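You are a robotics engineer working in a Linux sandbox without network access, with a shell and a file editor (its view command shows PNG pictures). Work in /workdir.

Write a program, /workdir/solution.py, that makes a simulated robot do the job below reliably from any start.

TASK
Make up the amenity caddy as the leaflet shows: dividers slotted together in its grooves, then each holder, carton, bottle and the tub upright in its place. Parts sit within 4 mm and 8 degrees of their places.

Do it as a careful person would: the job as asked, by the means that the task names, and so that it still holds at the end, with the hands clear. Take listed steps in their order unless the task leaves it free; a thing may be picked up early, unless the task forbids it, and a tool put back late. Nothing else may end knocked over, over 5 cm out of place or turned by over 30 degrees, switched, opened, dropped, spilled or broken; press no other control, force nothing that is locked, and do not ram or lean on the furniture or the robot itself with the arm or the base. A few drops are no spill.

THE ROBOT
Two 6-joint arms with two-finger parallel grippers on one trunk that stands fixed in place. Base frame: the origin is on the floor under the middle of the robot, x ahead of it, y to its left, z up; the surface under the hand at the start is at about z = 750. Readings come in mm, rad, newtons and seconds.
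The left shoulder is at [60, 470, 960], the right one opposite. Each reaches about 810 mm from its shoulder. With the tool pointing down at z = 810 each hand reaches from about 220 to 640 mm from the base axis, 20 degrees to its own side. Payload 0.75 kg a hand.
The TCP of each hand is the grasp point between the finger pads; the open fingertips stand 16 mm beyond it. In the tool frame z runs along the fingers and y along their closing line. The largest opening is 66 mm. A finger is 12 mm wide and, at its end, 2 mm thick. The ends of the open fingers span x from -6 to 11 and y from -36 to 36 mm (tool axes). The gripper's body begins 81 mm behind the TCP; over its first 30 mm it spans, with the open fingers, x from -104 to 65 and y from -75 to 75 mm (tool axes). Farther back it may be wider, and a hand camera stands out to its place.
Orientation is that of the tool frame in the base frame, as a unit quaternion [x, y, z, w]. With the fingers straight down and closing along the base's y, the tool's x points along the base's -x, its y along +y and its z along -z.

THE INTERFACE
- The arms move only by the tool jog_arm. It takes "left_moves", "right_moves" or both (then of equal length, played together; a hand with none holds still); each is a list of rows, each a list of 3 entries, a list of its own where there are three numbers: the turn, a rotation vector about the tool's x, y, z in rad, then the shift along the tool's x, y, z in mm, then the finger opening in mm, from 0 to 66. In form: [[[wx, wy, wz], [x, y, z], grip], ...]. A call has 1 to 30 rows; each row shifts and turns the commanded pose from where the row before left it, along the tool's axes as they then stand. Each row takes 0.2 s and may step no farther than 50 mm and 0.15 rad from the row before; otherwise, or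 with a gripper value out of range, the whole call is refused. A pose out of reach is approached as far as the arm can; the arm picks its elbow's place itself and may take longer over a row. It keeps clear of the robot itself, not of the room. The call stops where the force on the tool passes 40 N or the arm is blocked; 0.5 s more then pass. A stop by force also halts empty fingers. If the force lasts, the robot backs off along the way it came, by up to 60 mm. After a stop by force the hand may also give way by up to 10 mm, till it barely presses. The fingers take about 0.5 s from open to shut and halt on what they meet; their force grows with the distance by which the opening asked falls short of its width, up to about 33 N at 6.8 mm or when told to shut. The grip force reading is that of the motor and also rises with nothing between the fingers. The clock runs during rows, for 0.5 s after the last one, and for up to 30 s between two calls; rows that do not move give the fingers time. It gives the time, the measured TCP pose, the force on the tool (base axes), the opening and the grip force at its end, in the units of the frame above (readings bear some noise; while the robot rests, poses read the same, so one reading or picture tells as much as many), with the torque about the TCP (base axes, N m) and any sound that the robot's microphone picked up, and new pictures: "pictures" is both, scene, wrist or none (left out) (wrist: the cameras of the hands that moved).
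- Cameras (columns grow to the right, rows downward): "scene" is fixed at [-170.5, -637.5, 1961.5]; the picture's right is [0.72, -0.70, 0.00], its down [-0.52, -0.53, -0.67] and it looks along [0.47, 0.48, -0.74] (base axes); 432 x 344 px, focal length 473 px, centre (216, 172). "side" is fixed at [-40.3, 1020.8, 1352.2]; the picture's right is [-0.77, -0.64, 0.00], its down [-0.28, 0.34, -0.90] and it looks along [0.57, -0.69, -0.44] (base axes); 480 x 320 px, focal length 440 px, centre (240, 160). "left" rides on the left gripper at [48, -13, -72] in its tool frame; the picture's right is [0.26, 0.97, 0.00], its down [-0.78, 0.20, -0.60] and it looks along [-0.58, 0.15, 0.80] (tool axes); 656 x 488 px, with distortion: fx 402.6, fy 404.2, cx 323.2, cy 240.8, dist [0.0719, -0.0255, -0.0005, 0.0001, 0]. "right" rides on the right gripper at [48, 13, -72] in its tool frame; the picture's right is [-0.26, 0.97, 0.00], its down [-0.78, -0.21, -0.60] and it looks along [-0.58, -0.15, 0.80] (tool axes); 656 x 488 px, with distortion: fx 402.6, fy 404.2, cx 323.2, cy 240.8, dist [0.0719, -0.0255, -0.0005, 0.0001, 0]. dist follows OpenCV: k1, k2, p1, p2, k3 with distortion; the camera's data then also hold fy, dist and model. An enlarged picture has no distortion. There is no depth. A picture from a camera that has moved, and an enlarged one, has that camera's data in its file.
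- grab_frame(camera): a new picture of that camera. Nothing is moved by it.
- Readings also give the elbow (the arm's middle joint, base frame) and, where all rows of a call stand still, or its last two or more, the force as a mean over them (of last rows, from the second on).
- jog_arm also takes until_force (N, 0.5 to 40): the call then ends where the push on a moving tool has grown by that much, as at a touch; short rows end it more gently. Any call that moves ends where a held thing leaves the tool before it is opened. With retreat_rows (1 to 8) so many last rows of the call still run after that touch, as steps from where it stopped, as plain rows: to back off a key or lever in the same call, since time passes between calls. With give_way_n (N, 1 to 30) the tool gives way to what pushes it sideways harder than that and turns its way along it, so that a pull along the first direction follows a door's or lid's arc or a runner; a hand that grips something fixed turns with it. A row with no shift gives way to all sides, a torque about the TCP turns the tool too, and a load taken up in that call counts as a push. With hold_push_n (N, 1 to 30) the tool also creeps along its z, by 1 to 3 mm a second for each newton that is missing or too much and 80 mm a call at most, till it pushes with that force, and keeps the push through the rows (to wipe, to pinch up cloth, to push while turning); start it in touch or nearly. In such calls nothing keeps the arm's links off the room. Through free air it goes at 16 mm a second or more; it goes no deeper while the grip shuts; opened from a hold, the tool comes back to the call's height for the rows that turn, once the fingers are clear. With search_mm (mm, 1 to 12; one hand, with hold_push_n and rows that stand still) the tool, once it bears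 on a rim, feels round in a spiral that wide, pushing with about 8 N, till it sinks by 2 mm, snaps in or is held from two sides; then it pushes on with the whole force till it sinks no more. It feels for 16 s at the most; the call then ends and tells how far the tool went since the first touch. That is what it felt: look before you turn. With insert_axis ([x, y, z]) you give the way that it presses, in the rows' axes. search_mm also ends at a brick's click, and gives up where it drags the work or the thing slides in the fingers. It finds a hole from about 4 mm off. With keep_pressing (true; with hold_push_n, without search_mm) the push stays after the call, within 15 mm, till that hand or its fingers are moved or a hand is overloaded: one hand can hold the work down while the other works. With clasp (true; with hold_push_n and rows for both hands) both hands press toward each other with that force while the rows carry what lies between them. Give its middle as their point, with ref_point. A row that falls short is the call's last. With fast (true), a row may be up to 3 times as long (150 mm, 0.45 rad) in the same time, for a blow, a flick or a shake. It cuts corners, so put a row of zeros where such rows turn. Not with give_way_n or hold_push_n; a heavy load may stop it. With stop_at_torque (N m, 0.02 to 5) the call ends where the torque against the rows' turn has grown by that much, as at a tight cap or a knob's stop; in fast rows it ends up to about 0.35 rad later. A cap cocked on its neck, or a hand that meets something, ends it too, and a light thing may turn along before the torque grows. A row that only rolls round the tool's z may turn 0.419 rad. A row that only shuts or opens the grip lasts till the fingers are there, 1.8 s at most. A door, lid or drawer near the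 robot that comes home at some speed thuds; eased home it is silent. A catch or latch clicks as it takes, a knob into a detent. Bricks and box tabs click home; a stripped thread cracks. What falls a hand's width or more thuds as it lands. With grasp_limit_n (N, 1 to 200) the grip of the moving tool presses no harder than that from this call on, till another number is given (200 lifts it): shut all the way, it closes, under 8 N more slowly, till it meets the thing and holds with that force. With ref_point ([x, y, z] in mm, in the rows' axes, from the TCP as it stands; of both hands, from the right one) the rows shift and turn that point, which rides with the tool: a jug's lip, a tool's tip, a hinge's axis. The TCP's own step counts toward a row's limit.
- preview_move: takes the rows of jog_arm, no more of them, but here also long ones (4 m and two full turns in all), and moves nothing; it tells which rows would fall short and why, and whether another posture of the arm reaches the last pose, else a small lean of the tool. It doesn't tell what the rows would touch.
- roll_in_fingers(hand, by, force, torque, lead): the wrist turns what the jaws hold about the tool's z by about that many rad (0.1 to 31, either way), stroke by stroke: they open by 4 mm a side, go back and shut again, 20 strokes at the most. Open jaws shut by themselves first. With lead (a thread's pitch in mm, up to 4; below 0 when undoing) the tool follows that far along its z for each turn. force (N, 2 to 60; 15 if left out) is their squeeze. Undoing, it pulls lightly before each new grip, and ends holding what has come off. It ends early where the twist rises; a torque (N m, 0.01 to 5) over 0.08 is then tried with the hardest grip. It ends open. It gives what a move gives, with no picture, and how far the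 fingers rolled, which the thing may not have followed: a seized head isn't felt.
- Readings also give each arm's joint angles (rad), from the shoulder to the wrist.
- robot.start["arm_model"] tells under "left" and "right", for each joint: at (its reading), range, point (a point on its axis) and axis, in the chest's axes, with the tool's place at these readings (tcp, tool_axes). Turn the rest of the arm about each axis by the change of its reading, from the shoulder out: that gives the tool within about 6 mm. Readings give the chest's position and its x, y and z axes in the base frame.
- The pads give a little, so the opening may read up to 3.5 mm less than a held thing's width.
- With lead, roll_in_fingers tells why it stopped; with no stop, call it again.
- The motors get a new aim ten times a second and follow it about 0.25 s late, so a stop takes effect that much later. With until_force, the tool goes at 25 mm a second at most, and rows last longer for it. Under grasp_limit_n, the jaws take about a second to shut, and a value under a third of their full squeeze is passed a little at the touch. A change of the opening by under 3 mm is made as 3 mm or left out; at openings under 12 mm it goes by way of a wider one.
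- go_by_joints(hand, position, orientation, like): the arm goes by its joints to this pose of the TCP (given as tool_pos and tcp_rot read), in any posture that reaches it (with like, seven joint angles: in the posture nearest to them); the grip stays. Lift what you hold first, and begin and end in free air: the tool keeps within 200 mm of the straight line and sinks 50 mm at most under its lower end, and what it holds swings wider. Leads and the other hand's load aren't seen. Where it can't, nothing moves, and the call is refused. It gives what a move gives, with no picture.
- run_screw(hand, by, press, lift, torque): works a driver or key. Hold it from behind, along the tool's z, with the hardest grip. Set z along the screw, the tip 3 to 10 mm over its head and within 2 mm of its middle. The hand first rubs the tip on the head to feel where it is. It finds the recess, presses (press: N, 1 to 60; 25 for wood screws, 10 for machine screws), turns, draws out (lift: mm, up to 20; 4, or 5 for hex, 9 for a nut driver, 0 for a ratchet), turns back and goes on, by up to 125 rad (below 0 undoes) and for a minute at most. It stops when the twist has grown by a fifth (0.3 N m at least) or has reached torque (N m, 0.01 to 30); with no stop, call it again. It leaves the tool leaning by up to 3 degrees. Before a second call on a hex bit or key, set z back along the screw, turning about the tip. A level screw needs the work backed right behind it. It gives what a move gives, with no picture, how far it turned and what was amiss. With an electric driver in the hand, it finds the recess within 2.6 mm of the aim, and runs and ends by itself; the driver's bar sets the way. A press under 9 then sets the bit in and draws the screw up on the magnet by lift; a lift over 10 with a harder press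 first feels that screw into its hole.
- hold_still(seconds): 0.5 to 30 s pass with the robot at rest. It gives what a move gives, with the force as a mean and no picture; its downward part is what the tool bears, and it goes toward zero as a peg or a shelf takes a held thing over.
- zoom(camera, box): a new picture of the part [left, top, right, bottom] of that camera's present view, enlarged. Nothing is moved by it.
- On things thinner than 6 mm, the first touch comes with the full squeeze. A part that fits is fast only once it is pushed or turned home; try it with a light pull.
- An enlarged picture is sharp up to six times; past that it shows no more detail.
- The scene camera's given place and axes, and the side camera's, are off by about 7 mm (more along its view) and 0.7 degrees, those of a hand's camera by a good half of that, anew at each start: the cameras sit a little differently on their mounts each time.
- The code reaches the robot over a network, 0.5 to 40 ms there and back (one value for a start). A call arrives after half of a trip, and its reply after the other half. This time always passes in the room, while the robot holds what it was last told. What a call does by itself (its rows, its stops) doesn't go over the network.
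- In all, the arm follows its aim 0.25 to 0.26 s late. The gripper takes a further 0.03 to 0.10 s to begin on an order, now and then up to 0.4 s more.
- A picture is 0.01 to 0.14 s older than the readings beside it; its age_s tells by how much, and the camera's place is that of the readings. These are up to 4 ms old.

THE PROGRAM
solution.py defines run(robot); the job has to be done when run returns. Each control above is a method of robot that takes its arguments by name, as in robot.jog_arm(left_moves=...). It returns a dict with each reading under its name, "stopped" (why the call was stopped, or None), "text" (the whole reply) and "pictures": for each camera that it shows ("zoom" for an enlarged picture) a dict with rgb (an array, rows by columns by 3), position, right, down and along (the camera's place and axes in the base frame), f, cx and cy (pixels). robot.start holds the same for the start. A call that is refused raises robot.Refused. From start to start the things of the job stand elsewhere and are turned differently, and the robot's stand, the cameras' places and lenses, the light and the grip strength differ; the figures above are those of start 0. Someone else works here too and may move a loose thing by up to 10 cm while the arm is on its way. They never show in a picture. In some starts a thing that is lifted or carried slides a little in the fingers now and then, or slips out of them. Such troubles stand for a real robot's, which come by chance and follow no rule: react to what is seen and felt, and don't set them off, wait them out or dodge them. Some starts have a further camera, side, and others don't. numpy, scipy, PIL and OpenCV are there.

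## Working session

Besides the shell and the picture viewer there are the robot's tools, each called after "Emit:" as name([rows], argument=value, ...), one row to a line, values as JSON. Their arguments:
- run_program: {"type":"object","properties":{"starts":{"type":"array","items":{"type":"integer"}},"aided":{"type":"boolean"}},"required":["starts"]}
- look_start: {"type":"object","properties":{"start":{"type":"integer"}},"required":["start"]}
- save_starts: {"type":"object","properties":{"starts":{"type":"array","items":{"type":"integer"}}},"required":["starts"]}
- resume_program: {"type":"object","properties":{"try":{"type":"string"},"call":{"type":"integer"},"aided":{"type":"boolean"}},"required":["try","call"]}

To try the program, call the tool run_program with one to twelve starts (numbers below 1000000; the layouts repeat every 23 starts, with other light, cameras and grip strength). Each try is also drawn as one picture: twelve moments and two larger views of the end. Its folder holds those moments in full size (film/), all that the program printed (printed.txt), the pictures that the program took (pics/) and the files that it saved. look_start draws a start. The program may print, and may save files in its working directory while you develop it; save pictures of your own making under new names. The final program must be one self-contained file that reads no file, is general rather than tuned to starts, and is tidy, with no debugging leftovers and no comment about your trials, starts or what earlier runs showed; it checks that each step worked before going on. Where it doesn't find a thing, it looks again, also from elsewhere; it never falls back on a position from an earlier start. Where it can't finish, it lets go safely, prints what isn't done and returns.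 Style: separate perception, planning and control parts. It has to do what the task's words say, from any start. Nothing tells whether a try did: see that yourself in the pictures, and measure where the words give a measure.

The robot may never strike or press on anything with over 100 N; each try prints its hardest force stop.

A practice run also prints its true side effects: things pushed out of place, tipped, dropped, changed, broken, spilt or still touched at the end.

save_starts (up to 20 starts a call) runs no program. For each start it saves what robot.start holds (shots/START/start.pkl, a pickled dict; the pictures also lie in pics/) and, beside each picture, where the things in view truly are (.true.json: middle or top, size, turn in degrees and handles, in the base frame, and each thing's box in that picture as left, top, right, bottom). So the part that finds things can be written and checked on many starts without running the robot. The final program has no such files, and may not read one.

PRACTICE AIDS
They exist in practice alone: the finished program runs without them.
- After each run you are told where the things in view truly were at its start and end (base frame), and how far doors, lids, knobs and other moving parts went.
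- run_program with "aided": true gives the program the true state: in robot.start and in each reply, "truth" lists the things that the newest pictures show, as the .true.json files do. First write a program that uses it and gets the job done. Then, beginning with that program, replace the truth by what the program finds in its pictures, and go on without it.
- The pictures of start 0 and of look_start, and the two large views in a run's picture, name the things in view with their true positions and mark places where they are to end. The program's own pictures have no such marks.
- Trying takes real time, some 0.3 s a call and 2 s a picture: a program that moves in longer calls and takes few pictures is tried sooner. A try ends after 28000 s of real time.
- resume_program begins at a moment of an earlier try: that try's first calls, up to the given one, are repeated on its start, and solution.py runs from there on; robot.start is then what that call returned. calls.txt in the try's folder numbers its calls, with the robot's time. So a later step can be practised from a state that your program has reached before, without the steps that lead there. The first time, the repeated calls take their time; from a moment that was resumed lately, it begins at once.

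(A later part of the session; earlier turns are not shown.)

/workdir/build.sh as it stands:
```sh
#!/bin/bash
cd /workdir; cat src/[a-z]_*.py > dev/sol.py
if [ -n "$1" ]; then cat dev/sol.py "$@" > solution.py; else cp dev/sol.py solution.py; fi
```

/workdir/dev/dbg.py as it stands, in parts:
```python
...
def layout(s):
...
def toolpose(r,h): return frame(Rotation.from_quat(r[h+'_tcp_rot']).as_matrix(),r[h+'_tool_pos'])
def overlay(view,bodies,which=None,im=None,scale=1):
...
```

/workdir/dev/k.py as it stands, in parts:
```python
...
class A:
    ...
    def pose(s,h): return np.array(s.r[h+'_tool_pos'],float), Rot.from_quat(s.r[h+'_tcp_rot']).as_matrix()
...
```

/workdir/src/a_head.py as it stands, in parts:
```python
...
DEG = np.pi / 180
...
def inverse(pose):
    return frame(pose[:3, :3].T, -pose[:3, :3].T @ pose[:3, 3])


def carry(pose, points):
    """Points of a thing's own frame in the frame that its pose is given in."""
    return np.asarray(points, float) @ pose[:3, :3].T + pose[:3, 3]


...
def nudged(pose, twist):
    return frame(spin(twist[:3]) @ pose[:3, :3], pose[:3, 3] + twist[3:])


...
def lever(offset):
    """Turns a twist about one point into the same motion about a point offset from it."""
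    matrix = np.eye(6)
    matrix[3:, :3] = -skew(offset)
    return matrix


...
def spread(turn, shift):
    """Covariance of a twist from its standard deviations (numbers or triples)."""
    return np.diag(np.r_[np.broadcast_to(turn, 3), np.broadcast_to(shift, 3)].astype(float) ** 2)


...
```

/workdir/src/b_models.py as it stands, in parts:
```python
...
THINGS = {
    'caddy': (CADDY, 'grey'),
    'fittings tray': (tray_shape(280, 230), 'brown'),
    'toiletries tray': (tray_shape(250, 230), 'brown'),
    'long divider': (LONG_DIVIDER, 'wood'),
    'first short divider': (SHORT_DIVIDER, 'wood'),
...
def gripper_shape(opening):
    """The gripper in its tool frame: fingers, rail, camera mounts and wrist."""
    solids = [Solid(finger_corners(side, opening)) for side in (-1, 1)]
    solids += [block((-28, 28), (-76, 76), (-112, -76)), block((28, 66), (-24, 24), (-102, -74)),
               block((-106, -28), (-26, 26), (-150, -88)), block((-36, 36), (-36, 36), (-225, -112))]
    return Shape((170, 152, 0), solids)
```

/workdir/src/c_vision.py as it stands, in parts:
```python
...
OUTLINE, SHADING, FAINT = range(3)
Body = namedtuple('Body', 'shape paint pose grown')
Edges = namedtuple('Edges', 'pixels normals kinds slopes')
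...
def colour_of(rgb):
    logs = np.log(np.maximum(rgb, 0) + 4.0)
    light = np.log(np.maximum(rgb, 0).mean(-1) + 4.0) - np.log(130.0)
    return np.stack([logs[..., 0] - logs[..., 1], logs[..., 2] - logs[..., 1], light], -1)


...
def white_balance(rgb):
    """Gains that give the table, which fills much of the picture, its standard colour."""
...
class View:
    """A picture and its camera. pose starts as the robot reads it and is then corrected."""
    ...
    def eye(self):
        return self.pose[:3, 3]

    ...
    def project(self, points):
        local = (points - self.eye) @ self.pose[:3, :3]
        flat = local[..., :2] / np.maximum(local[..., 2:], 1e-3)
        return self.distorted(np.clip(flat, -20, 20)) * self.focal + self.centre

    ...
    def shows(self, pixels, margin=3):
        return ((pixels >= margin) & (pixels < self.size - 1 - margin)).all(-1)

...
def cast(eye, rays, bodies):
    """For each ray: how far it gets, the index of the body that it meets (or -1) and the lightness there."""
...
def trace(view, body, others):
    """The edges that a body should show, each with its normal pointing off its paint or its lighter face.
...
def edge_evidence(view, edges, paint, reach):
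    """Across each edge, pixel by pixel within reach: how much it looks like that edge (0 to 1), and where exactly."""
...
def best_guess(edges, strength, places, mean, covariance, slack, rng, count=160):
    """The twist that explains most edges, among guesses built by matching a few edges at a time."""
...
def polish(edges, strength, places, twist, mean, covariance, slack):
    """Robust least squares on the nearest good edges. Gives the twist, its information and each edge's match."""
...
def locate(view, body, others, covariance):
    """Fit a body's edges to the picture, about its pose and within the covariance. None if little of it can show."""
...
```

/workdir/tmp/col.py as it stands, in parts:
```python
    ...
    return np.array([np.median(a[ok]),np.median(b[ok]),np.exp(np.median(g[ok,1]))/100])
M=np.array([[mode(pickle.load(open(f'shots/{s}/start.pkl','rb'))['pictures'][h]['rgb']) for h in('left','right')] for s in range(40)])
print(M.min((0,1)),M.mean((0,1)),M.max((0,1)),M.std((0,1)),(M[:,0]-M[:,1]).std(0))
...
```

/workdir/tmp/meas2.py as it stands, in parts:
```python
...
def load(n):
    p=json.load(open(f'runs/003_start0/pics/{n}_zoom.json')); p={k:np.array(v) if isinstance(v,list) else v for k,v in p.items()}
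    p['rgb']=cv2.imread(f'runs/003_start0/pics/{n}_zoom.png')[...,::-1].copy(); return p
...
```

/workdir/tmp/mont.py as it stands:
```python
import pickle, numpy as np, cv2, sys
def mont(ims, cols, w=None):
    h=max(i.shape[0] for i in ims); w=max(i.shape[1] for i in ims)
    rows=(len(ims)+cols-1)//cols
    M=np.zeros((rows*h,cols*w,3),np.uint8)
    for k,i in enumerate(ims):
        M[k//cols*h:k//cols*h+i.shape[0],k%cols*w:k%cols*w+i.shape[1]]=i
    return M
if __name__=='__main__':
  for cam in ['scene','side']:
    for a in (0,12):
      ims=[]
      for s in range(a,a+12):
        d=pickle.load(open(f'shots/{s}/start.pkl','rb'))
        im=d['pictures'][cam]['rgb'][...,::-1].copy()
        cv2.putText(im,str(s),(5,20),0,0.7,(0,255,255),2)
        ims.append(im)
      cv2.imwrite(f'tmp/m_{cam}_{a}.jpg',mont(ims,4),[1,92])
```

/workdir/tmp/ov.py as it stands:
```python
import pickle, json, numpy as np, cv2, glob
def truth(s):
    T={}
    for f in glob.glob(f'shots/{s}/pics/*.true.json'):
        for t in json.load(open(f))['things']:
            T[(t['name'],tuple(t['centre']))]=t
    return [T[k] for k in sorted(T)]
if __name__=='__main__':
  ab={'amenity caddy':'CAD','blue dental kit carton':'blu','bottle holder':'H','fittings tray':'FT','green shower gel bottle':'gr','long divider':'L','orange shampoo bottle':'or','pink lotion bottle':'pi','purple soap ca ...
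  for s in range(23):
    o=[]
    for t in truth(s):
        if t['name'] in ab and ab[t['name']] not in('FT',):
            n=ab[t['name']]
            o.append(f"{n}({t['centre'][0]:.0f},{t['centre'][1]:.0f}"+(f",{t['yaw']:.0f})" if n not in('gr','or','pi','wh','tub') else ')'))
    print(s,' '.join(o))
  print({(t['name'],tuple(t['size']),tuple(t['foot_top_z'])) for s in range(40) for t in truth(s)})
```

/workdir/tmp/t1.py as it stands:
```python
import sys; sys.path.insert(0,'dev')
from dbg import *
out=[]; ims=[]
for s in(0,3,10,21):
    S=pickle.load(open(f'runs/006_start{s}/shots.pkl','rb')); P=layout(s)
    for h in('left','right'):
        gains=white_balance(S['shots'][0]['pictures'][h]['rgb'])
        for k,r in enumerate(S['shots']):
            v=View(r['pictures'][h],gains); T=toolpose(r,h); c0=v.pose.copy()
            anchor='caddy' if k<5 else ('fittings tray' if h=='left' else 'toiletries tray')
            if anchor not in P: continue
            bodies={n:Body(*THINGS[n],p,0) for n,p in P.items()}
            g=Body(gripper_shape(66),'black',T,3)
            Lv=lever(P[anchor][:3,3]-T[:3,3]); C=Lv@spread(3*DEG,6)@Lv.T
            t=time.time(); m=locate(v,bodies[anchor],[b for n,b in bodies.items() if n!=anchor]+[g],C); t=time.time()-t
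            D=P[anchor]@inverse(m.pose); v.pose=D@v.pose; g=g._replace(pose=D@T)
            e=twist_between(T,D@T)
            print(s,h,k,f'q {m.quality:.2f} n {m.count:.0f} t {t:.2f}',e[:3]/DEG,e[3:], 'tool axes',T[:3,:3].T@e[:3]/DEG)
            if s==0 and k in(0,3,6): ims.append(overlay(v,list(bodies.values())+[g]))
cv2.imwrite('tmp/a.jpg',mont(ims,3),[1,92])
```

View /workdir/start0/pics/000_scene.png

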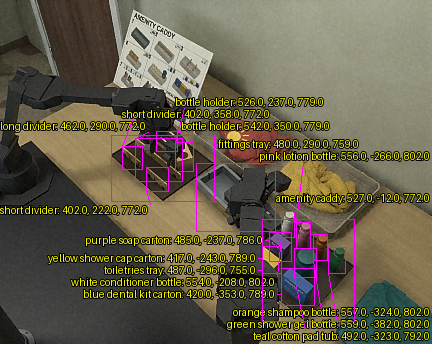

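```bash
cd /workdir; ./build.sh dev/base0.py >/dev/null; python tmp/t1.py 2>&1 | cut -c1-110; python tmp/ov.py | cut -c1-330
```

```text
0 left 0 q 0.90 n 266 t 0.10 [ 3.13 -1.16  1.34] [ 2.09  5.63 -3.03] tool axes [-3.31  0.53 -1.31]
0 left 1 q 0.91 n 268 t 0.10 [ 2.84 -0.91  0.93] [ 2.11  6.26 -4.34] tool axes [-2.93  0.88 -0.64]
0 left 2 q 0.72 n 311 t 0.11 [ 2.81 -1.28  1.11] [ 4.33  5.18 -3.97] tool axes [-1.29  2.8  -1.1 ]
0 left 3 q 0.72 n 382 t 0.14 [ 2.8  -0.38  0.99] [ 3.02  4.43 -5.01] tool axes [-0.99  2.69 -0.85]
0 left 4 q 0.84 n 309 t 0.13 [ 3.31 -1.58  2.07] [ 0.01  4.18 -3.31] tool axes [-3.06  1.23 -2.62]
0 left 5 q 0.80 n 173 t 0.06 [ 3.28 -0.9   1.62] [-5.71  5.28 -2.19] tool axes [-2.92 -0.87 -2.21]
0 left 6 q 0.88 n 91 t 0.06 [3.69 0.29 1.07] [-2.33  2.98 -1.07] tool axes [-3.29  0.3  -1.99]
0 left 7 q 0.95 n 93 t 0.04 [ 3.06 -0.43  0.83] [ 2.96  3.23 -1.95] tool axes [-0.44  3.04 -0.9 ]
0 right 0 q 0.81 n 296 t 0.11 [ 0.1  -2.12 -0.88] [-0.78 -2.59 -8.27] tool axes [ 0.96 -1.88  0.92]
0 right 1 q 0.84 n 294 t 0.10 [ 0.16 -1.85 -0.7 ] [-0.7  -1.46 -6.8 ] tool axes [ 1.   -1.61  0.6 ]
0 right 2 q 0.70 n 334 t 0.11 [-0.06 -1.62 -0.89] [ 3.7  -0.72 -6.41] tool axes [1.62 0.07 0.88]
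0 right 3 q 0.81 n 380 t 0.17 [-0.38 -1.41 -0.88] [ 2.62 -1.07 -6.47] tool axes [1.58 0.13 0.63]
0 right 4 q 0.69 n 340 t 0.13 [-0.3  -1.64 -1.46] [ 0.1  -3.03 -4.78] tool axes [ 1.1  -0.96  1.68]
0 right 5 q 0.84 n 164 t 0.09 [-1.12 -1.95 -1.43] [-6.09  0.32 -2.28] tool axes [ 0.86 -1.94  1.62]
0 right 6 q 0.90 n 97 t 0.05 [-1.57 -1.45 -0.95] [-3.48 -2.26 -5.86] tool axes [ 1.27 -1.45  1.32]
0 right 7 q 0.77 n 73 t 0.04 [-1.42 -1.59 -0.57] [ 5.63 -2.78  2.45] tool axes [1.59 1.41 0.61]
3 left 0 q 0.46 n 305 t 0.12 [-2.55  0.28  2.87] [-8.17 -8.02 19.12] tool axes [ 2.33 -1.04 -2.89]
3 left 1 q 0.47 n 288 t 0.24 [-3.06 -3.55  2.93] [-8.58 -7.29  0.35] tool axes [ 0.19 -4.69 -2.93]
3 left 2 q 0.66 n 333 t 0.16 [-3.25 -0.27  2.53] [ 0.19 -9.18  1.  ] tool axes [-0.29 -3.25 -2.53]
3 left 3 q 0.69 n 398 t 0.20 [-3.08 -0.64  2.82] [ 2.02 -7.33  2.71] tool axes [-0.62 -3.14 -2.75]
3 left 4 q 0.66 n 351 t 0.19 [-3.1  -0.66  1.72] [ 1.38 -5.32 -2.16] tool axes [ 1.96 -2.68 -1.39]
3 left 5 q 0.84 n 187 t 0.09 [-3.39 -2.01  1.88] [-2.79  3.32 -1.79] tool axes [ 3.66 -2.04 -1.22]
3 left 6 q 0.98 n 105 t 0.05 [-1.93 -1.38  2.7 ] [ 4.33 -1.6  -2.09] tool axes [ 2.55 -1.42 -2.09]
3 left 7 q 0.92 n 73 t 0.04 [-3.45 -0.92  2.72] [ 0.7  -3.33  3.09] tool axes [-0.91 -3.51 -2.65]
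3 right 0 q 0.50 n 283 t 0.26 [-3.5  -6.73 -1.08] [-11.17   8.08  -1.57] tool axes [ 6.38 -4.08  1.22]
3 right 1 q 0.47 n 294 t 0.16 [-3.4  -3.72 -0.36] [-9.28  7.22 13.86] tool axes [ 4.92 -1.12 -0.13]
3 right 2 q 0.65 n 334 t 0.13 [-3.44 -3.24 -0.17] [ 2.74  5.24 -2.44] tool axes [3.24 3.44 0.16]
3 right 3 q 0.66 n 417 t 0.14 [-3.74 -2.42 -0.05] [ 1.    5.5  -3.73] tool axes [ 2.99  3.27 -0.44]
3 right 4 q 0.50 n 313 t 0.16 [-3.86 -8.55 -2.44] [-22.16   8.66  -0.26] tool axes [ 8.24 -3.26  3.94]
3 right 5 q 0.68 n 152 t 0.07 [-3.65 -2.79 -1.84] [-0.98 -2.91  7.58] tool axes [ 3.26 -2.75  2.5 ]
3 right 6 q 0.49 n 73 t 0.05 [-4.53 -3.39 -0.77] [-0.77 -0.35 -2.03] tool axes [ 4.18 -3.39  1.91]
3 right 7 q 0.63 n 70 t 0.07 [-3.55 -2.77  0.27] [ 1.2  -3.45  7.67] tool axes [ 2.77  3.55 -0.17]
10 left 0 q 0.88 n 358 t 0.13 [-1.06  0.42  2.23] [-8.14 -0.05  1.39] tool axes [ 1.17 -0.14 -2.21]
10 left 1 q 0.90 n 341 t 0.11 [-1.16  0.53  2.56] [-7.9   0.22  2.06] tool axes [ 1.   -0.25 -2.66]
10 left 2 q 0.77 n 287 t 0.10 [-0.98  0.02  2.49] [-4.34  4.72  2.37] tool axes [-0.01 -0.98 -2.49]
10 left 3 q 0.75 n 338 t 0.12 [-1.02  0.22  2.48] [-4.39  4.93  1.77] tool axes [-0.05 -0.98 -2.51]
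10 left 4 q 0.79 n 381 t 0.14 [-1.11 -0.17  1.66] [-7.29  2.95 -0.14] tool axes [ 0.91 -0.92 -1.53]
10 left 5 q 0.99 n 164 t 0.06 [-1.89 -0.48  1.98] [-11.56   2.66   3.75] tool axes [ 2.22 -0.51 -1.58]
10 left 6 q 0.97 n 184 t 0.10 [-0.64 -0.02  2.61] [-6.36 -4.28  4.27] tool axes [ 1.29 -0.04 -2.35]
10 left 7 q 0.97 n 101 t 0.04 [-0.03 -0.81  3.04] [-4.69 -2.78 -1.42] tool axes [-0.8  -0.1  -3.04]
10 right 0 q 0.81 n 376 t 0.12 [ 1.76 -1.63  1.81] [-7.99  7.78 -1.2 ] tool axes [-0.73 -2.28 -1.81]
10 right 1 q 0.80 n 365 t 0.11 [ 1.48 -1.69  1.99] [-7.74  7.55 -0.17] tool axes [-0.44 -2.23 -1.96]
10 right 2 q 0.71 n 254 t 0.08 [ 0.91 -1.49  1.76] [-6.59  2.87  1.34] tool axes [ 1.47 -0.93 -1.76]
10 right 3 q 0.71 n 374 t 0.12 [ 0.62 -1.96  1.57] [-6.27  2.1   1.22] tool axes [ 1.51 -0.95 -1.87]
10 right 4 q 0.73 n 376 t 0.20 [ 3.81 -3.43  1.65] [-5.18  9.02 12.74] tool axes [ 0.21 -5.12 -1.67]
10 right 5 q 0.90 n 164 t 0.05 [ 1.76 -2.83  1.68] [-10.91   4.94  -1.3 ] tool axes [-1.29 -2.89 -1.98]
10 right 6 q 0.86 n 186 t 0.07 [ 1.17 -1.73  1.53] [-3.33  5.8   1.  ] tool axes [-0.68 -1.74 -1.79]
10 right 7 q 0.96 n 92 t 0.04 [0.99 2.23 2.06] [5.05 0.7  1.06] tool axes [-2.21 -1.06 -2.03]
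21 left 0 q 0.95 n 264 t 0.09 [ 0.37 -1.23  2.05] [-5.    3.19 -2.11] tool axes [-0.89 -0.87 -2.07]
21 left 1 q 0.93 n 277 t 0.09 [ 0.17 -0.83  1.88] [-5.23  2.56 -2.36] tool axes [-0.8  -0.6  -1.81]
21 left 2 q 0.82 n 348 t 0.12 [ 0.67 -1.    2.15] [-0.56  6.77 -2.07] tool axes [-1.03  0.67 -2.14]
21 left 3 q 0.80 n 339 t 0.13 [ 0.7  -0.49  2.13] [-1.97  5.86 -3.96] tool axes [-0.97  0.59 -1.99]
21 left 4 q 0.90 n 276 t 0.10 [ 0.75 -1.58  2.51] [-4.73  4.03 -1.83] tool axes [-1.22 -0.59 -2.75]
21 left 5 q 0.91 n 193 t 0.13 [ 0.54 -1.68  2.45] [-10.05   6.03  -1.16] tool axes [-0.07 -1.68 -2.51]
21 left 6 q 0.92 n 113 t 0.07 [ 1.95 -0.9   2.17] [-7.14 -1.24 -0.48] tool axes [-1.33 -0.92 -2.59]
21 left 7 q 0.91 n 82 t 0.04 [ 0.78 -0.84  2.12] [-1.14  0.43 -0.2 ] tool axes [-0.84  0.72 -2.14]
21 right 0 q 0.47 n 278 t 0.10 [-1.28 -2.15  0.79] [-10.9    6.61   5.13] tool axes [ 2.19 -1.24 -0.75]
21 right 1 q 0.53 n 265 t 0.15 [0.06 1.19 1.68] [-1.32 -2.18 14.61] tool axes [-0.85  0.92 -1.63]
21 right 2 q 0.69 n 315 t 0.25 [-0.21 -1.15  1.63] [ -0.11   8.01 -12.98] tool axes [ 1.18  0.22 -1.6 ]
21 right 3 q 0.52 n 379 t 0.18 [-1.35 -0.4   1.7 ] [5.2  0.35 6.54] tool axes [ 0.36  1.26 -1.78]
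21 right 4 q 0.50 n 342 t 0.20 [0.77 3.37 1.36] [14.55 -3.21 29.82] tool axes [-2.69  1.75 -1.87]
0 CAD(527,-12,-96) blu(420,-353,-89) H(526,237,66) H(542,350,-90) gr(559,-382) L(462,290,-90) or(557,-324) pi(556,-266) soap(485,-237,-89) S(402,222,-90) S(402,358,-90) tub(492,-323) TT(487,-296,-89) wh(554,-208) yel(417,-243,-89)
1 CAD(524,47,-98) blu(412,-300,-90) H(542,400,-90) H(563,256,-87) gr(547,-302) L(462,340,-90) or(487,-240) pi(550,-216) soap(472,-167,-66) S(402,272,-90) S(402,408,-90) tub(480,-300) TT(480,-245,-90) wh(550,-158) yel(412,-190,-90)
2 CAD(522,30,-87) blu(417,-316,-91) H(528,428,-118) H(545,282,-92) gr(554,-351) L(467,344,-92) or(557,-273) pi(498,-176) soap(497,-247,72) S(405,278,-92) S(408,414,-92) tub(484,-318) TT(486,-263,-91) wh(558,-177) yel(419,-206,-91)
3 CAD(526,-13,90) blu(412,-350,-90) H(531,350,-98) H(547,232,-89) gr(550,-382) L(467,291,-89) or(550,-324) pi(550,-266) soap(472,-227,-138) S(405,358,-89) S(408,222,-89) tub(480,-350) TT(480,-295,-90) wh(550,-208) yel(412,-240,-90)
4 CAD(533,143,-93) blu(412,-200,-90) H(525,395,-100) H(545,511,-18) gr(550,-232) L(463,435,-90) or(550,-174) pi(550,-116) soap(487,-65,-139) S(403,368,-90) S(404,504,-90) tub(472,-151) TT(480,-145,-90) wh(550,-58) yel(412,-90,-90)
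5 CAD(514,-58,-89) blu(412,-401,-90) H(546,179,-90) H(546,299,-90) gr(550,-435) L(466,239,-90) or(550,-377) pi(551,-319) soap(494,-318,-6) S(405,171,-90) S(406,307,-90) tub(480,-402) TT(481,-347,-90) wh(511,-257) yel(413,-291,-90)
6 CAD(530,28,-84) blu(418,-310,-89) H(542,280,-90) H(542,400,-90) gr(556,-340) L(462,340,-90) or(556,-282) pi(555,-224) soap(484,-194,-89) S(402,272,-90) S(402,408,-90) tub(486,-309) wh(554,-166) yel(416,-200,-89)
7 CAD(511,54,-86) blu(412,-300,-90) H(532,303,-20) H(542,400,-90) gr(550,-332) L(462,340,-90) or(550,-274) pi(550,-216) soap(480,-185,-90) S(402,272,-90) S(402,408,-90) tub(480,-300) TT(480,-245,-90) wh(550,-158) yel(412,-190,-90)
8 CAD(523,83,-85) blu(412,-250,-90) H(542,326,-90) H(542,446,-90) gr(550,-282) L(462,386,-90) or(550,-224) pi(550,-166) soap(466,-123,103) S(402,318,-90) S(402,454,-90) tub(489,-227) TT(480,-195,-90) wh(550,-108) yel(412,-140,-90)
9 CAD(496,-64,-96) blu(417,-396,-89) H(528,149,96) H(543,299,-91) gr(555,-426) L(463,240,-91) or(555,-368) pi(554,-310) soap(497,-290,-59) S(402,172,-91) S(403,308,-91) tub(485,-395) TT(484,-340,-89) wh(553,-252) yel(415,-286,-89)
10 CAD(566,43,-99) blu(462,-300,-90) H(580,239,173) H(591,357,-89) gr(600,-332) L(512,340,-90) or(600,-274) pi(543,-230) soap(535,-165,151) S(452,272,-90) S(452,408,-90) tub(526,-320) TT(530,-245,-90) wh(600,-158) yel(462,-190,-90)
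11 CAD(562,58,-90) blu(466,-299,-92) H(577,274,33) H(592,400,-90) gr(603,-335) L(512,340,-90) or(605,-277) pi(589,-221) soap(537,-186,-92) S(452,272,-90) S(452,408,-90) tub(534,-301) TT(536,-246,-92) wh(608,-161) yel(469,-189,-92)
12 CAD(577,83,-97) blu(464,-255,-91) H(589,442,-104) H(595,328,-92) gr(601,-291) L(517,391,-92) or(603,-233) pi(604,-175) soap(552,-145,75) S(455,325,-92) S(460,461,-92) tub(533,-285) TT(533,-202,-91) wh(606,-117) yel(467,-145,-91)
13 CAD(526,-58,-94) blu(412,-400,-90) H(530,300,72) H(531,167,112) gr(550,-432) L(472,240,-90) or(550,-374) pi(550,-316) soap(462,-332,103) S(412,172,-90) S(413,308,-90) tub(480,-400) TT(480,-345,-90) wh(550,-258) yel(412,-290,-90)
14 CAD(554,84,-93) blu(462,-250,-90) H(584,476,-62) H(587,307,-52) gr(600,-282) L(512,390,-90) or(600,-224) pi(600,-166) soap(534,-154,-127) S(452,322,-90) S(452,458,-90) tub(530,-250) TT(530,-195,-90) wh(600,-108) yel(462,-140,-90)
15 CAD(569,98,-99) blu(462,-250,-90) H(569,321,-103) H(592,450,-90) gr(600,-282) L(512,390,-90) or(600,-224) pi(600,-166) soap(537,-115,158) S(452,322,-90) S(452,458,-90) tub(522,-283) TT(530,-195,-90) wh(600,-108) yel(462,-140,-90)
16 CAD(558,-14,-95) blu(465,-364,-92) H(594,222,-89) H(599,358,4) gr(602,-400) L(513,281,-89) or(604,-342) pi(605,-284) soap(537,-291,91) S(453,348,-89) S(454,212,-89) tub(533,-366) TT(535,-311,-92) wh(586,-228) yel(468,-254,-92)
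17 CAD(573,98,-97) blu(469,-246,-90) H(573,310,83) H(582,477,-32) gr(607,-277) L(512,390,-90) or(607,-219) pi(607,-161) soap(537,-131,-90) S(452,322,-90) S(452,458,-90) tub(538,-229) TT(537,-191,-90) wh(606,-103) yel(469,-136,-90)
18 CAD(531,-69,-85) blu(412,-400,-90) H(542,180,-90) H(542,300,-90) gr(550,-432) L(462,240,-90) or(550,-374) pi(550,-316) soap(494,-262,111) S(402,172,-90) S(402,308,-90) tub(480,-400) TT(480,-345,-90) wh(489,-335) yel(412,-290,-90)
19 CAD(558,147,-97) blu(462,-200,-90) H(563,347,-93) H(579,487,132) gr(600,-232) L(512,440,-90) or(600,-174) pi(539,-138) soap(527,-55,50) S(452,372,-90) S(452,508,-90) tub(530,-200) TT(530,-145,-90) wh(600,-58) yel(462,-90,-90)
20 CAD(493,91,-94) blu(412,-250,-90) H(532,353,-137) H(556,472,-122) gr(550,-282) L(468,397,-91) or(550,-224) pi(550,-166) soap(488,-170,76) S(407,330,-91) S(410,466,-91) tub(480,-250) TT(480,-195,-90) wh(550,-108) yel(412,-140,-90)
21 CAD(500,44,-100) blu(421,-319,-88) H(525,390,64) H(542,280,-90) gr(560,-347) L(462,340,-90) or(558,-289) pi(557,-231) soap(486,-202,-88) S(402,272,-90) S(402,408,-90) tub(494,-283) wh(555,-173) yel(418,-209,-88)
22 CAD(533,35,-96) blu(412,-300,-90) H(523,411,-179) H(542,280,-90) gr(550,-332) L(462,340,-90) or(550,-274) pi(550,-216) soap(480,-185,-90) S(402,272,-90) S(402,408,-90) tub(480,-300) TT(480,-245,-90) wh(550,-158) yel(412,-190,-90)
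{('white conditioner bottle', (31.0, 31.0, 95.0), (755.0, 850.0)), ('pink lotion bottle', (31.0, 31.0, 95.0), (755.0, 850.0)), ('toiletries tray', (250.0, 230.0, 11.0), (750.0, 761.0)), ('purple soap carton', (52.0, 32.0, 62.0), (755.0, 817.0)), ('long divider', (239.0, 4.0, 34.0), (755.0, 789.0)), ('green shower gel bottle', (3
```

View /workdir/tmp/a.jpg

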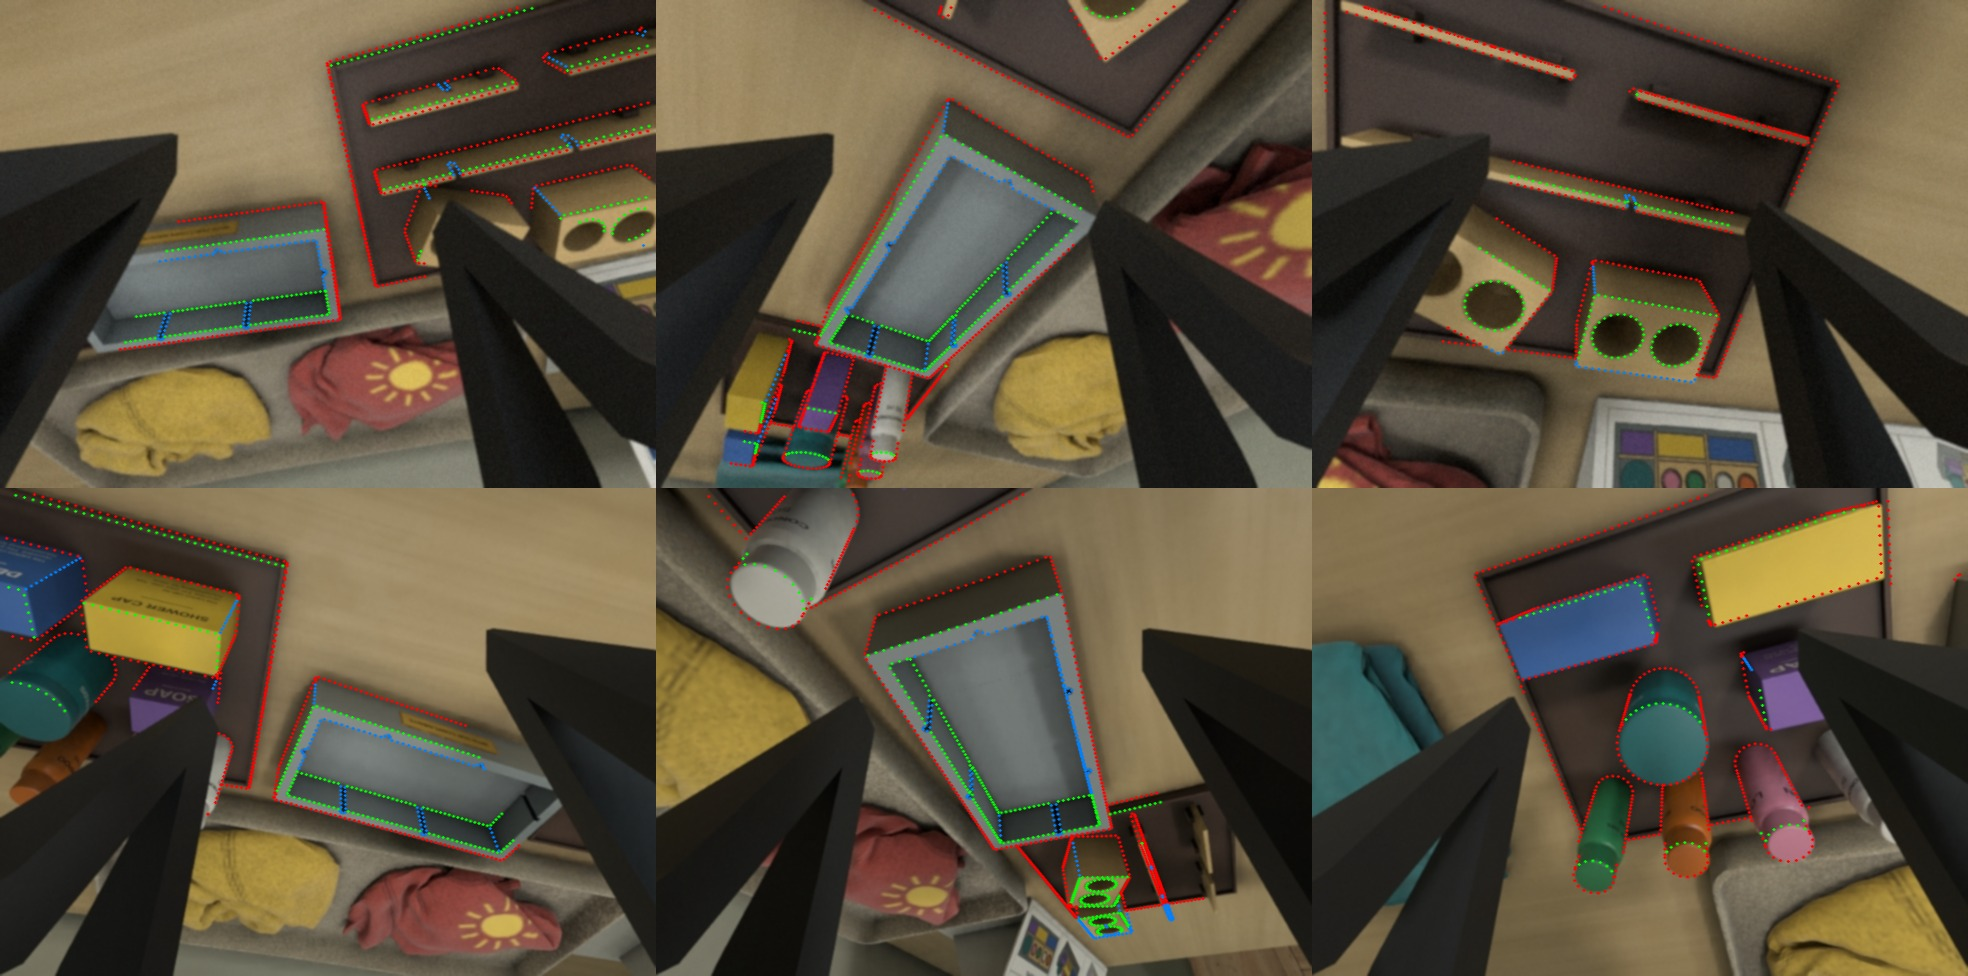

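```bash
cd /workdir; cat > tmp/t2.py <<'E'
import sys; sys.path.insert(0,'dev')
from dbg import *
S=pickle.load(open('runs/006_start3/shots.pkl','rb'))
r=S['shots'][0]
print({k:v for k,v in r.items() if k not in('pictures','text','truth') and k.startswith('left')})
print({k:v for k,v in r['pictures']['left'].items() if k!='rgb'})
print(r['truth'][0])
ims=[]
for s,h,k in((3,'left',0),(3,'right',0),(3,'right',4),(21,'right',0),(21,'right',3),(10,'right',4)):
    S=pickle.load(open(f'runs/006_start{s}/shots.pkl','rb')); P=layout(s)
    gains=white_balance(S['shots'][0]['pictures'][h]['rgb']); print(gains)
    r=S['shots'][k]
    v=View(r['pictures'][h],gains); T=toolpose(r,h)
    bodies={n:Body(*THINGS[n],p,0) for n,p in P.items()}
    g=Body(gripper_shape(66),'black',T,3); anchor='caddy'
    Lv=lever(P[anchor][:3,3]-T[:3,3]); C=Lv@spread(3*DEG,6)@Lv.T
    m=locate(v,bodies[anchor],[b for n,b in bodies.items() if n!=anchor]+[g],C)
    D=P[anchor]@inverse(m.pose); v.pose=D@v.pose; g=g._replace(pose=D@T)
    ims.append(overlay(v,list(bodies.values())+[g]))
cv2.imwrite('tmp/a.jpg',mont(ims,3),[1,90])
E
python tmp/t2.py
```

```text
{'left_tool_pos': [328.9, 133.4, 1004.3], 'left_tcp_rot': [0.256, 0.967, -0.004, 0.004], 'left_force': [-5.8, 7.6, -3.9], 'left_mean force': [-5.58, 6.76, -2.9], 'left_torque': [-0.19, -0.14, 0.05], 'left_opening': 65.9, 'left_grasp_force': 0.0, 'left_joint angles': [0.895, 0.244, 0.0, 1.436, 0.002, 1.45, 0.377], 'left_elbow': [140.9, 367.9, 1237.0], "left joints allow a turn about the tool's z of": [3.316, -2.618]}
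{'position': array([ 279.6,  146.4, 1076.8]), 'right': array([ 0.26,  0.97, -0.01]), 'down': array([ 0.77, -0.2 ,  0.6 ]), 'along': array([ 0.58, -0.16, -0.8 ]), 'f': 402.6, 'cx': 323.2, 'cy': 240.8, 'fy': 404.2, 'dist': array([ 0.07, -0.03, -0.  ,  0.  ,  0.  ]), 'model': 'radial', 'age_s': 0.07}
{'name': 'amenity caddy', 'centre': [526.0, -13.0, 772.0], 'size': [252.0, 116.0, 44.0], 'yaw': 90.0, 'tilt': 0, 'foot_top_z': [750.0, 794.0]}
[0.88 0.86 0.86]
[1.01 1.03 0.96]
[1.01 1.03 0.96]
[1.09 1.11 1.13]
[1.09 1.11 1.13]
[1.08 1.07 1.03]
```

View /workdir/tmp/a.jpg

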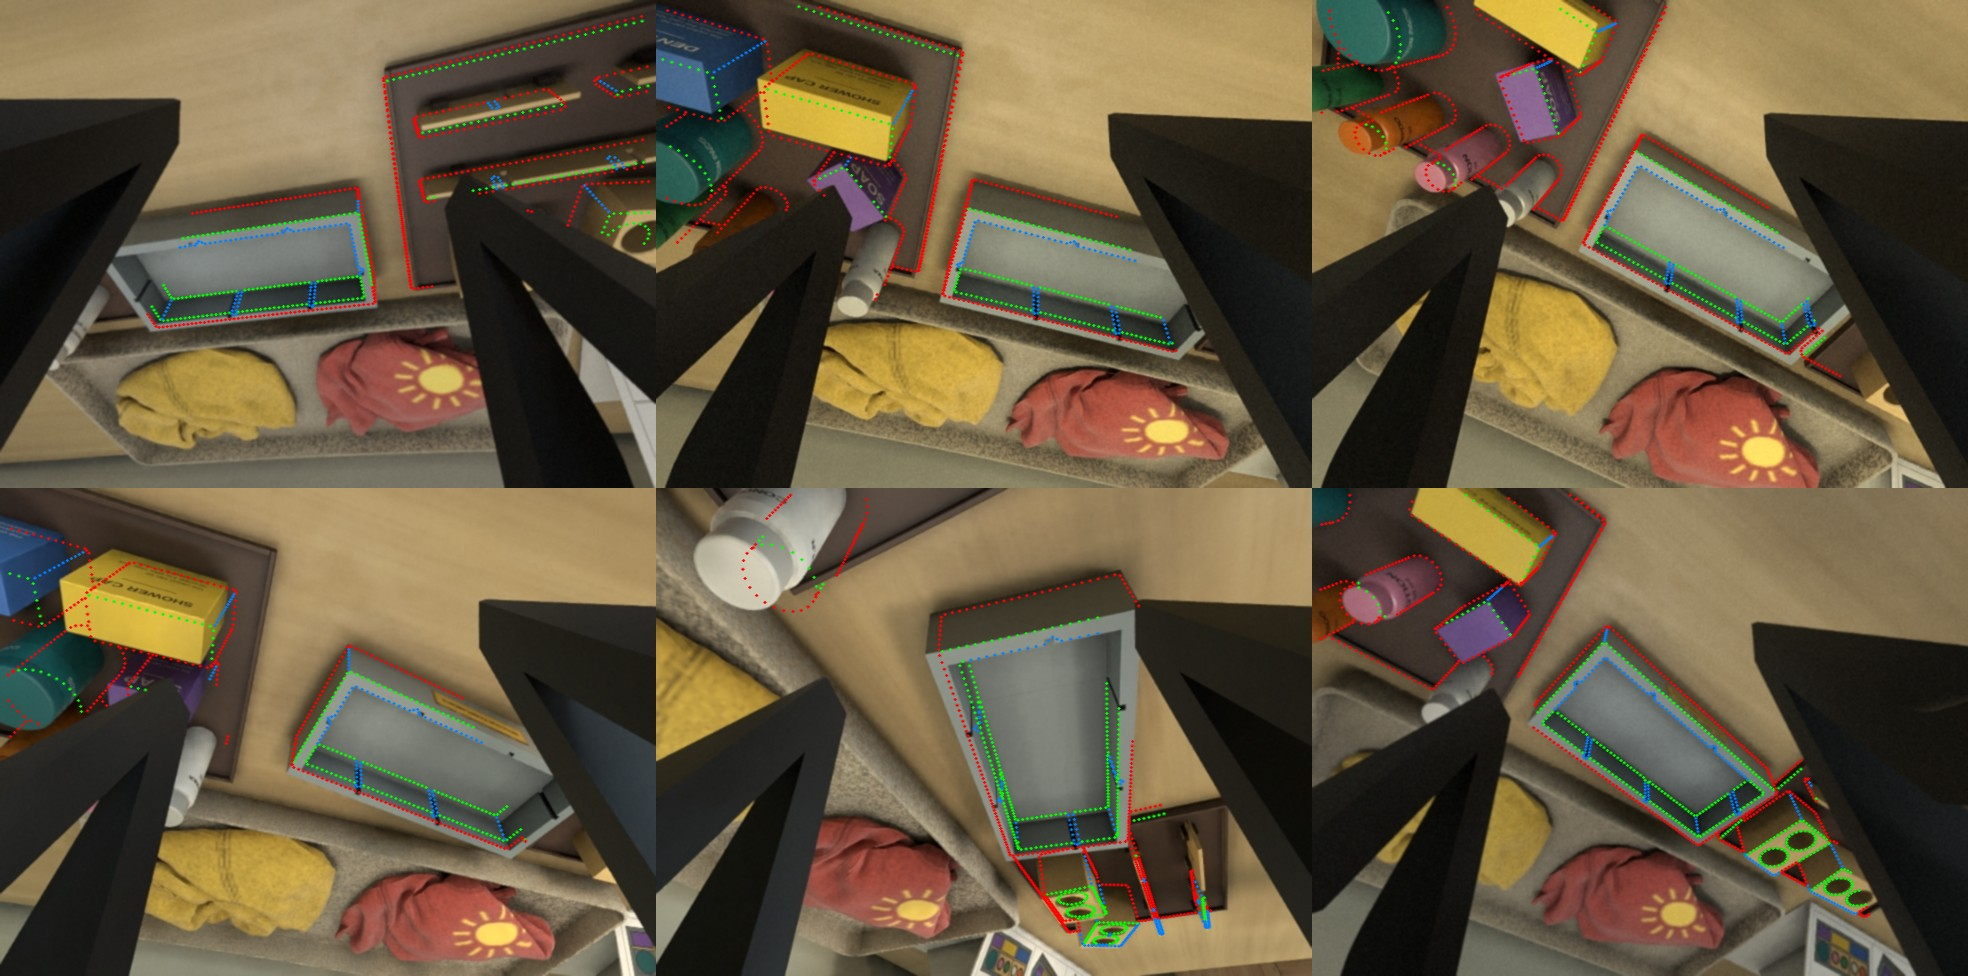

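```bash
cd /workdir; cat > tmp/label.py <<'E'
import sys; sys.path.insert(0,'dev')
from dbg import *
def joint(v,T,P,seed):
    rng=np.random.default_rng(seed); c0=v.pose.copy()
    cov=spread(3*DEG,6); doubt=cov; tot=np.zeros(6)
    for stage in range(6):
        Tt=nudged(T,tot); v.pose=Tt@inverse(T)@c0
        bodies=[Body(*THINGS[n],p,0) for n,p in P.items()]; g=Body(gripper_shape(66),'black',Tt,3)
        Es=[]
        for i,b in enumerate(bodies):
            if not v.shows(v.project(carry(b.pose,b.shape.corners)),-30).any(): continue
            e=trace(v,b,bodies[:i]+bodies[i+1:]+[g])
            if len(e.kinds)>3: Es.append((b,e._replace(slopes=-e.slopes@lever(b.pose[:3,3]-Tt[:3,3]))))
        if not Es: return 0,None,0
        E=Edges(*[np.concatenate([getattr(e,f) for b,e in Es]) for f in Edges._fields])
        sigma=np.sqrt(((E.slopes@doubt)*E.slopes).sum(1).max()); slack=float(np.clip(sigma/5,1,4))
        ev=[edge_evidence(v,e,b.paint,int(np.clip(3*sigma+3,6,90))) for b,e in Es]
        st,pl=[np.concatenate([x[i] for x in ev]) for i in(0,1)]
        tw=np.zeros(6) if sigma<1.5 else best_guess(E,st,pl,np.zeros(6),doubt,slack,rng,100)
        tw,info,match=polish(E,st,pl,tw,-tot,cov,slack); tot=tot+tw
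        moved=np.abs(E.slopes@tw).max()
        if moved<1 and stage>1: break
        doubt=np.linalg.inv(np.linalg.inv(cov)+info*6/len(match)/(2+moved/2)**2)
    v.pose=c0
    w=np.where(E.kinds==FAINT,.25,1)
    return w@np.minimum(match/.5,1)/w.sum(),tot,len(w)
out=[]
items=[]
for s in(0,3,10,21):
    S=pickle.load(open(f'runs/006_start{s}/shots.pkl','rb'))
    for h in('left','right'):
        g=white_balance(S['shots'][0]['pictures'][h]['rgb'])
        items+=[(s,h,k,r,g) for k,r in enumerate(S['shots'])]
for s in range(40):
    r=pickle.load(open(f'shots/{s}/start.pkl','rb'))
    for h in('left','right'): items.append((s,h,-1,r,white_balance(r['pictures'][h]['rgb'])))
par=int(sys.argv[1])
for s,h,k,r,g in items[par::2]:
    v=View(r['pictures'][h],g); T=toolpose(r,h); P=layout(s)
    best=(0,None,0)
    for seed in range(4):
        try: x=joint(v,T,P,seed)
        except Exception as e: x=(0,None,0)
        if x[0]>best[0]: best=x
        if best[0]>0.75: break
    if best[1] is not None:
        out.append(dict(s=s,h=h,k=k,pic=r['pictures'][h],gains=g,T=T,err=best[1],q=best[0],n=best[2]))
        print(s,h,k,f'{best[0]:.2f}',best[2],best[1][:3]/DEG,best[1][3:])
pickle.dump(out,open(f'tmp/labels{par}.pkl','wb'))
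E
export OMP_NUM_THREADS=1; time (python tmp/label.py 0 > tmp/l0.txt & python tmp/label.py 1 > tmp/l1.txt; wait); cat tmp/l0.txt tmp/l1.txt | awk '{print int($4*10)}' | sort | uniq -c; cat tmp/l0.txt tmp/l1.txt | sort -n | grep -E "^(3|21) right"
```

```text
      1 5
      4 6
     23 7
     63 8
     51 9
3 right -1 0.88 772 [-3.5  -3.06 -1.36] [ 6.07  3.54 -0.46]
3 right 0 0.71 803 [-2.92 -3.41 -0.68] [ 6.01  6.21 -1.45]
3 right 1 0.68 580 [-3.06 -2.92 -0.09] [ 4.08  7.97 -0.78]
3 right 2 0.69 955 [-3.4  -3.24 -0.56] [ 2.18  5.92 -2.79]
3 right 3 0.68 1119 [-3.67 -2.36 -0.42] [ 0.41  5.76 -3.9 ]
3 right 4 0.70 881 [-3.59 -3.61 -2.25] [ 3.    7.52 -3.12]
3 right 5 0.81 632 [-4.43 -2.16 -1.81] [ 6.14  1.91 -0.97]
3 right 6 0.86 509 [-4.85 -1.95 -0.34] [ 3.92  1.65 -3.01]
3 right 7 0.70 755 [-3.89 -2.52  0.44] [ 2.12  4.17 -0.96]
21 right 0 0.76 561 [-0.09 -0.55  1.91] [  6.73   3.89 -11.54]
21 right 1 0.69 484 [-0.32 -1.23  2.1 ] [  6.56   4.3  -12.51]
21 right 2 0.75 805 [-0.06 -0.75  1.91] [  1.8    7.41 -12.91]
21 right 3 0.72 1012 [-0.32 -0.95  1.83] [ 2.8   8.92 -9.92]
21 right 4 0.75 771 [ 0.23 -0.35  1.78] [  5.46   4.6  -13.06]
21 right 5 0.94 541 [ 0.22 -0.37  1.93] [ 6.   -0.49 -9.53]
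21 right 6 0.95 508 [ 0.31 -0.55  1.97] [  3.92  -0.75 -11.52]
21 right 7 0.80 674 [-0.33 -0.43  2.13] [  2.25   7.01 -10.49]
real	0m35.796s
user	1m3.061s
sys	0m1.407s
```

```bash
cd /workdir; cat > tmp/colours.py <<'E'
import sys; sys.path.insert(0,'dev')
from dbg import *
from collections import defaultdict
L=pickle.load(open('tmp/labels0.pkl','rb'))+pickle.load(open('tmp/labels1.pkl','rb'))
D=defaultdict(list)
for it in L:
    if it['q']<0.72 or it['n']<200: continue
    v=View(it['pic'],it['gains']); T=it['T']; Tt=nudged(T,it['err']); v.pose=Tt@inverse(T)@v.pose
    P=layout(it['s']); names=list(P); bodies=[Body(*THINGS[n],P[n],0) for n in names]+[Body(gripper_shape(66),'black',Tt,5)]
    u,w=np.meshgrid(np.arange(2,654,3),np.arange(2,486,3)); px=np.c_[u.ravel(),w.ravel()].astype(float)
    rays=v.rays(px); depth,met,light=cast(v.eye,rays,bodies)
    lab=((met+1)*10+np.where(light>0.9,0,np.where(light>0.4,1,2))).reshape(u.shape).astype(np.float32)
    k=np.ones((3,3),'u1'); pure=(cv2.erode(lab,k)==cv2.dilate(lab,k))
    col=colour_of(v.rgb[w,u])
    pt=v.eye+rays*((750-v.eye[2])/np.minimum(rays[:,2],-1e-3))[:,None]
    tab=((pt[:,0]>260)&(pt[:,0]<560)&(np.abs(pt[:,1]-P['caddy'][1,3])<420)).reshape(u.shape)
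    near=cv2.dilate((lab>0).astype('u1')*(lab<len(bodies)*10),np.ones((5,5),'u1'))>0
    for l in np.unique(lab[pure]).astype(int):
        m=pure&(lab==l); i,f=l//10-1,l%10
        if i<0:
            for key,mm in((('table','far'),m&tab&~near),(('table','near'),m&tab&near)):
                c=col[mm]
                if len(c)>10: D[key].append(c[np.random.choice(len(c),60)])
            continue
        if i==len(names): continue
        n=names[i]; key=('divider' if 'divider' in n else bodies[i].paint,['top','side','bore'][f])
        if n=='caddy':
            loc=carry(inverse(P[n]),v.eye+rays*np.minimum(depth,1e4)[:,None]).reshape(*u.shape,3)
            inner=(np.abs(loc[...,0])<120)&(np.abs(loc[...,1])<52)&(loc[...,2]<43)
            for tag,mm in(('in',m&inner),('out',m&~inner)):
                c=col[mm]
                if len(c)>5: D[(key[0],key[1]+tag)].append(c[np.random.choice(len(c),60)])
            continue
        c=col[m]
        if len(c)>3: D[key].append(c[np.random.choice(len(c),60)])
pickle.dump(dict(D),open('tmp/cols.pkl','wb'))
for k in sorted(D):
    c=np.concatenate(D[k]); q=np.percentile(c,[5,50,95],axis=0)
    print(f'{k[0]:8}{k[1]:8}{len(D[k]):4}',' | '.join(' '.join(f'{x:5.2f}' for x in q[:,j]) for j in range(3)))
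E
python tmp/colours.py
```

```text
blue    side      49 -0.49 -0.36 -0.14 |  0.18  0.39  0.46 | -0.97 -0.64 -0.25
blue    top       53 -0.43 -0.37 -0.31 |  0.34  0.41  0.45 | -0.35 -0.10  0.02
brown   side      20  0.18  0.22  0.28 | -0.38 -0.26 -0.18 | -1.68 -1.34 -1.11
brown   top      156  0.11  0.17  0.24 | -0.23 -0.13 -0.06 | -1.33 -0.82 -0.45
divider side     136  0.15  0.19  0.25 | -0.53 -0.44 -0.37 | -1.20 -0.69 -0.20
divider top       19  0.13  0.15  0.17 | -0.44 -0.36 -0.32 | -0.42  0.15  0.31
green   side      50 -0.95 -0.81 -0.61 | -0.59 -0.46 -0.34 | -1.49 -1.05 -0.58
green   top       44 -0.74 -0.68 -0.62 | -0.50 -0.42 -0.39 | -0.60 -0.44 -0.25
grey    sidein    81 -0.13 -0.09 -0.05 | -0.07 -0.00  0.04 | -1.18 -0.71 -0.37
grey    sideout   98 -0.01  0.06  0.24 | -0.81 -0.19 -0.08 | -0.93 -0.55 -0.24
grey    topin     85 -0.07 -0.04 -0.02 | -0.07 -0.02 -0.00 | -0.33 -0.07  0.14
grey    topout    90 -0.07 -0.04 -0.02 | -0.07 -0.02 -0.00 | -0.08  0.09  0.33
orange  side      59  0.51  0.60  0.69 | -1.43 -1.07 -0.62 | -1.38 -0.79 -0.30
orange  top       47  0.52  0.57  0.61 | -0.92 -0.81 -0.63 | -0.33 -0.12  0.08
pink    side      61  0.38  0.47  0.57 |  0.04  0.14  0.21 | -1.07 -0.46 -0.01
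pink    top       47  0.39  0.42  0.45 |  0.05  0.12  0.15 |  0.01  0.21  0.36
purple  side      63  0.15  0.31  0.47 |  0.04  0.41  0.55 | -1.58 -0.88 -0.41
purple  top       58  0.24  0.27  0.30 |  0.40  0.47  0.53 | -0.23  0.05  0.21
table   far      133  0.11  0.13  0.16 | -0.36 -0.30 -0.24 | -0.26  0.07  0.26
table   near     133  0.11  0.14  0.18 | -0.36 -0.30 -0.22 | -0.85 -0.22  0.10
teal    side      63 -1.12 -0.89 -0.45 | -0.06  0.02  0.11 | -1.65 -1.10 -0.64
teal    top       56 -0.75 -0.64 -0.41 | -0.06 -0.00  0.03 | -0.60 -0.37 -0.11
white   side      52 -0.03  0.02  0.11 | -0.13 -0.06  0.01 | -0.63 -0.11  0.28
white   top       36 -0.00  0.02  0.05 | -0.11 -0.07 -0.04 |  0.23  0.45  0.56
wood    bore      80  0.19  0.24  0.30 | -0.70 -0.53 -0.44 | -1.35 -0.97 -0.72
wood    side      98  0.16  0.21  0.25 | -0.57 -0.47 -0.41 | -1.15 -0.66 -0.20
wood    top       86  0.13  0.16  0.18 | -0.44 -0.39 -0.35 | -0.02  0.20  0.30
yellow  side      58  0.14  0.19  0.24 | -1.21 -1.05 -0.88 | -1.15 -0.35 -0.07
yellow  top       61  0.12  0.15  0.18 | -0.98 -0.83 -0.74 |  0.02  0.25  0.40
```

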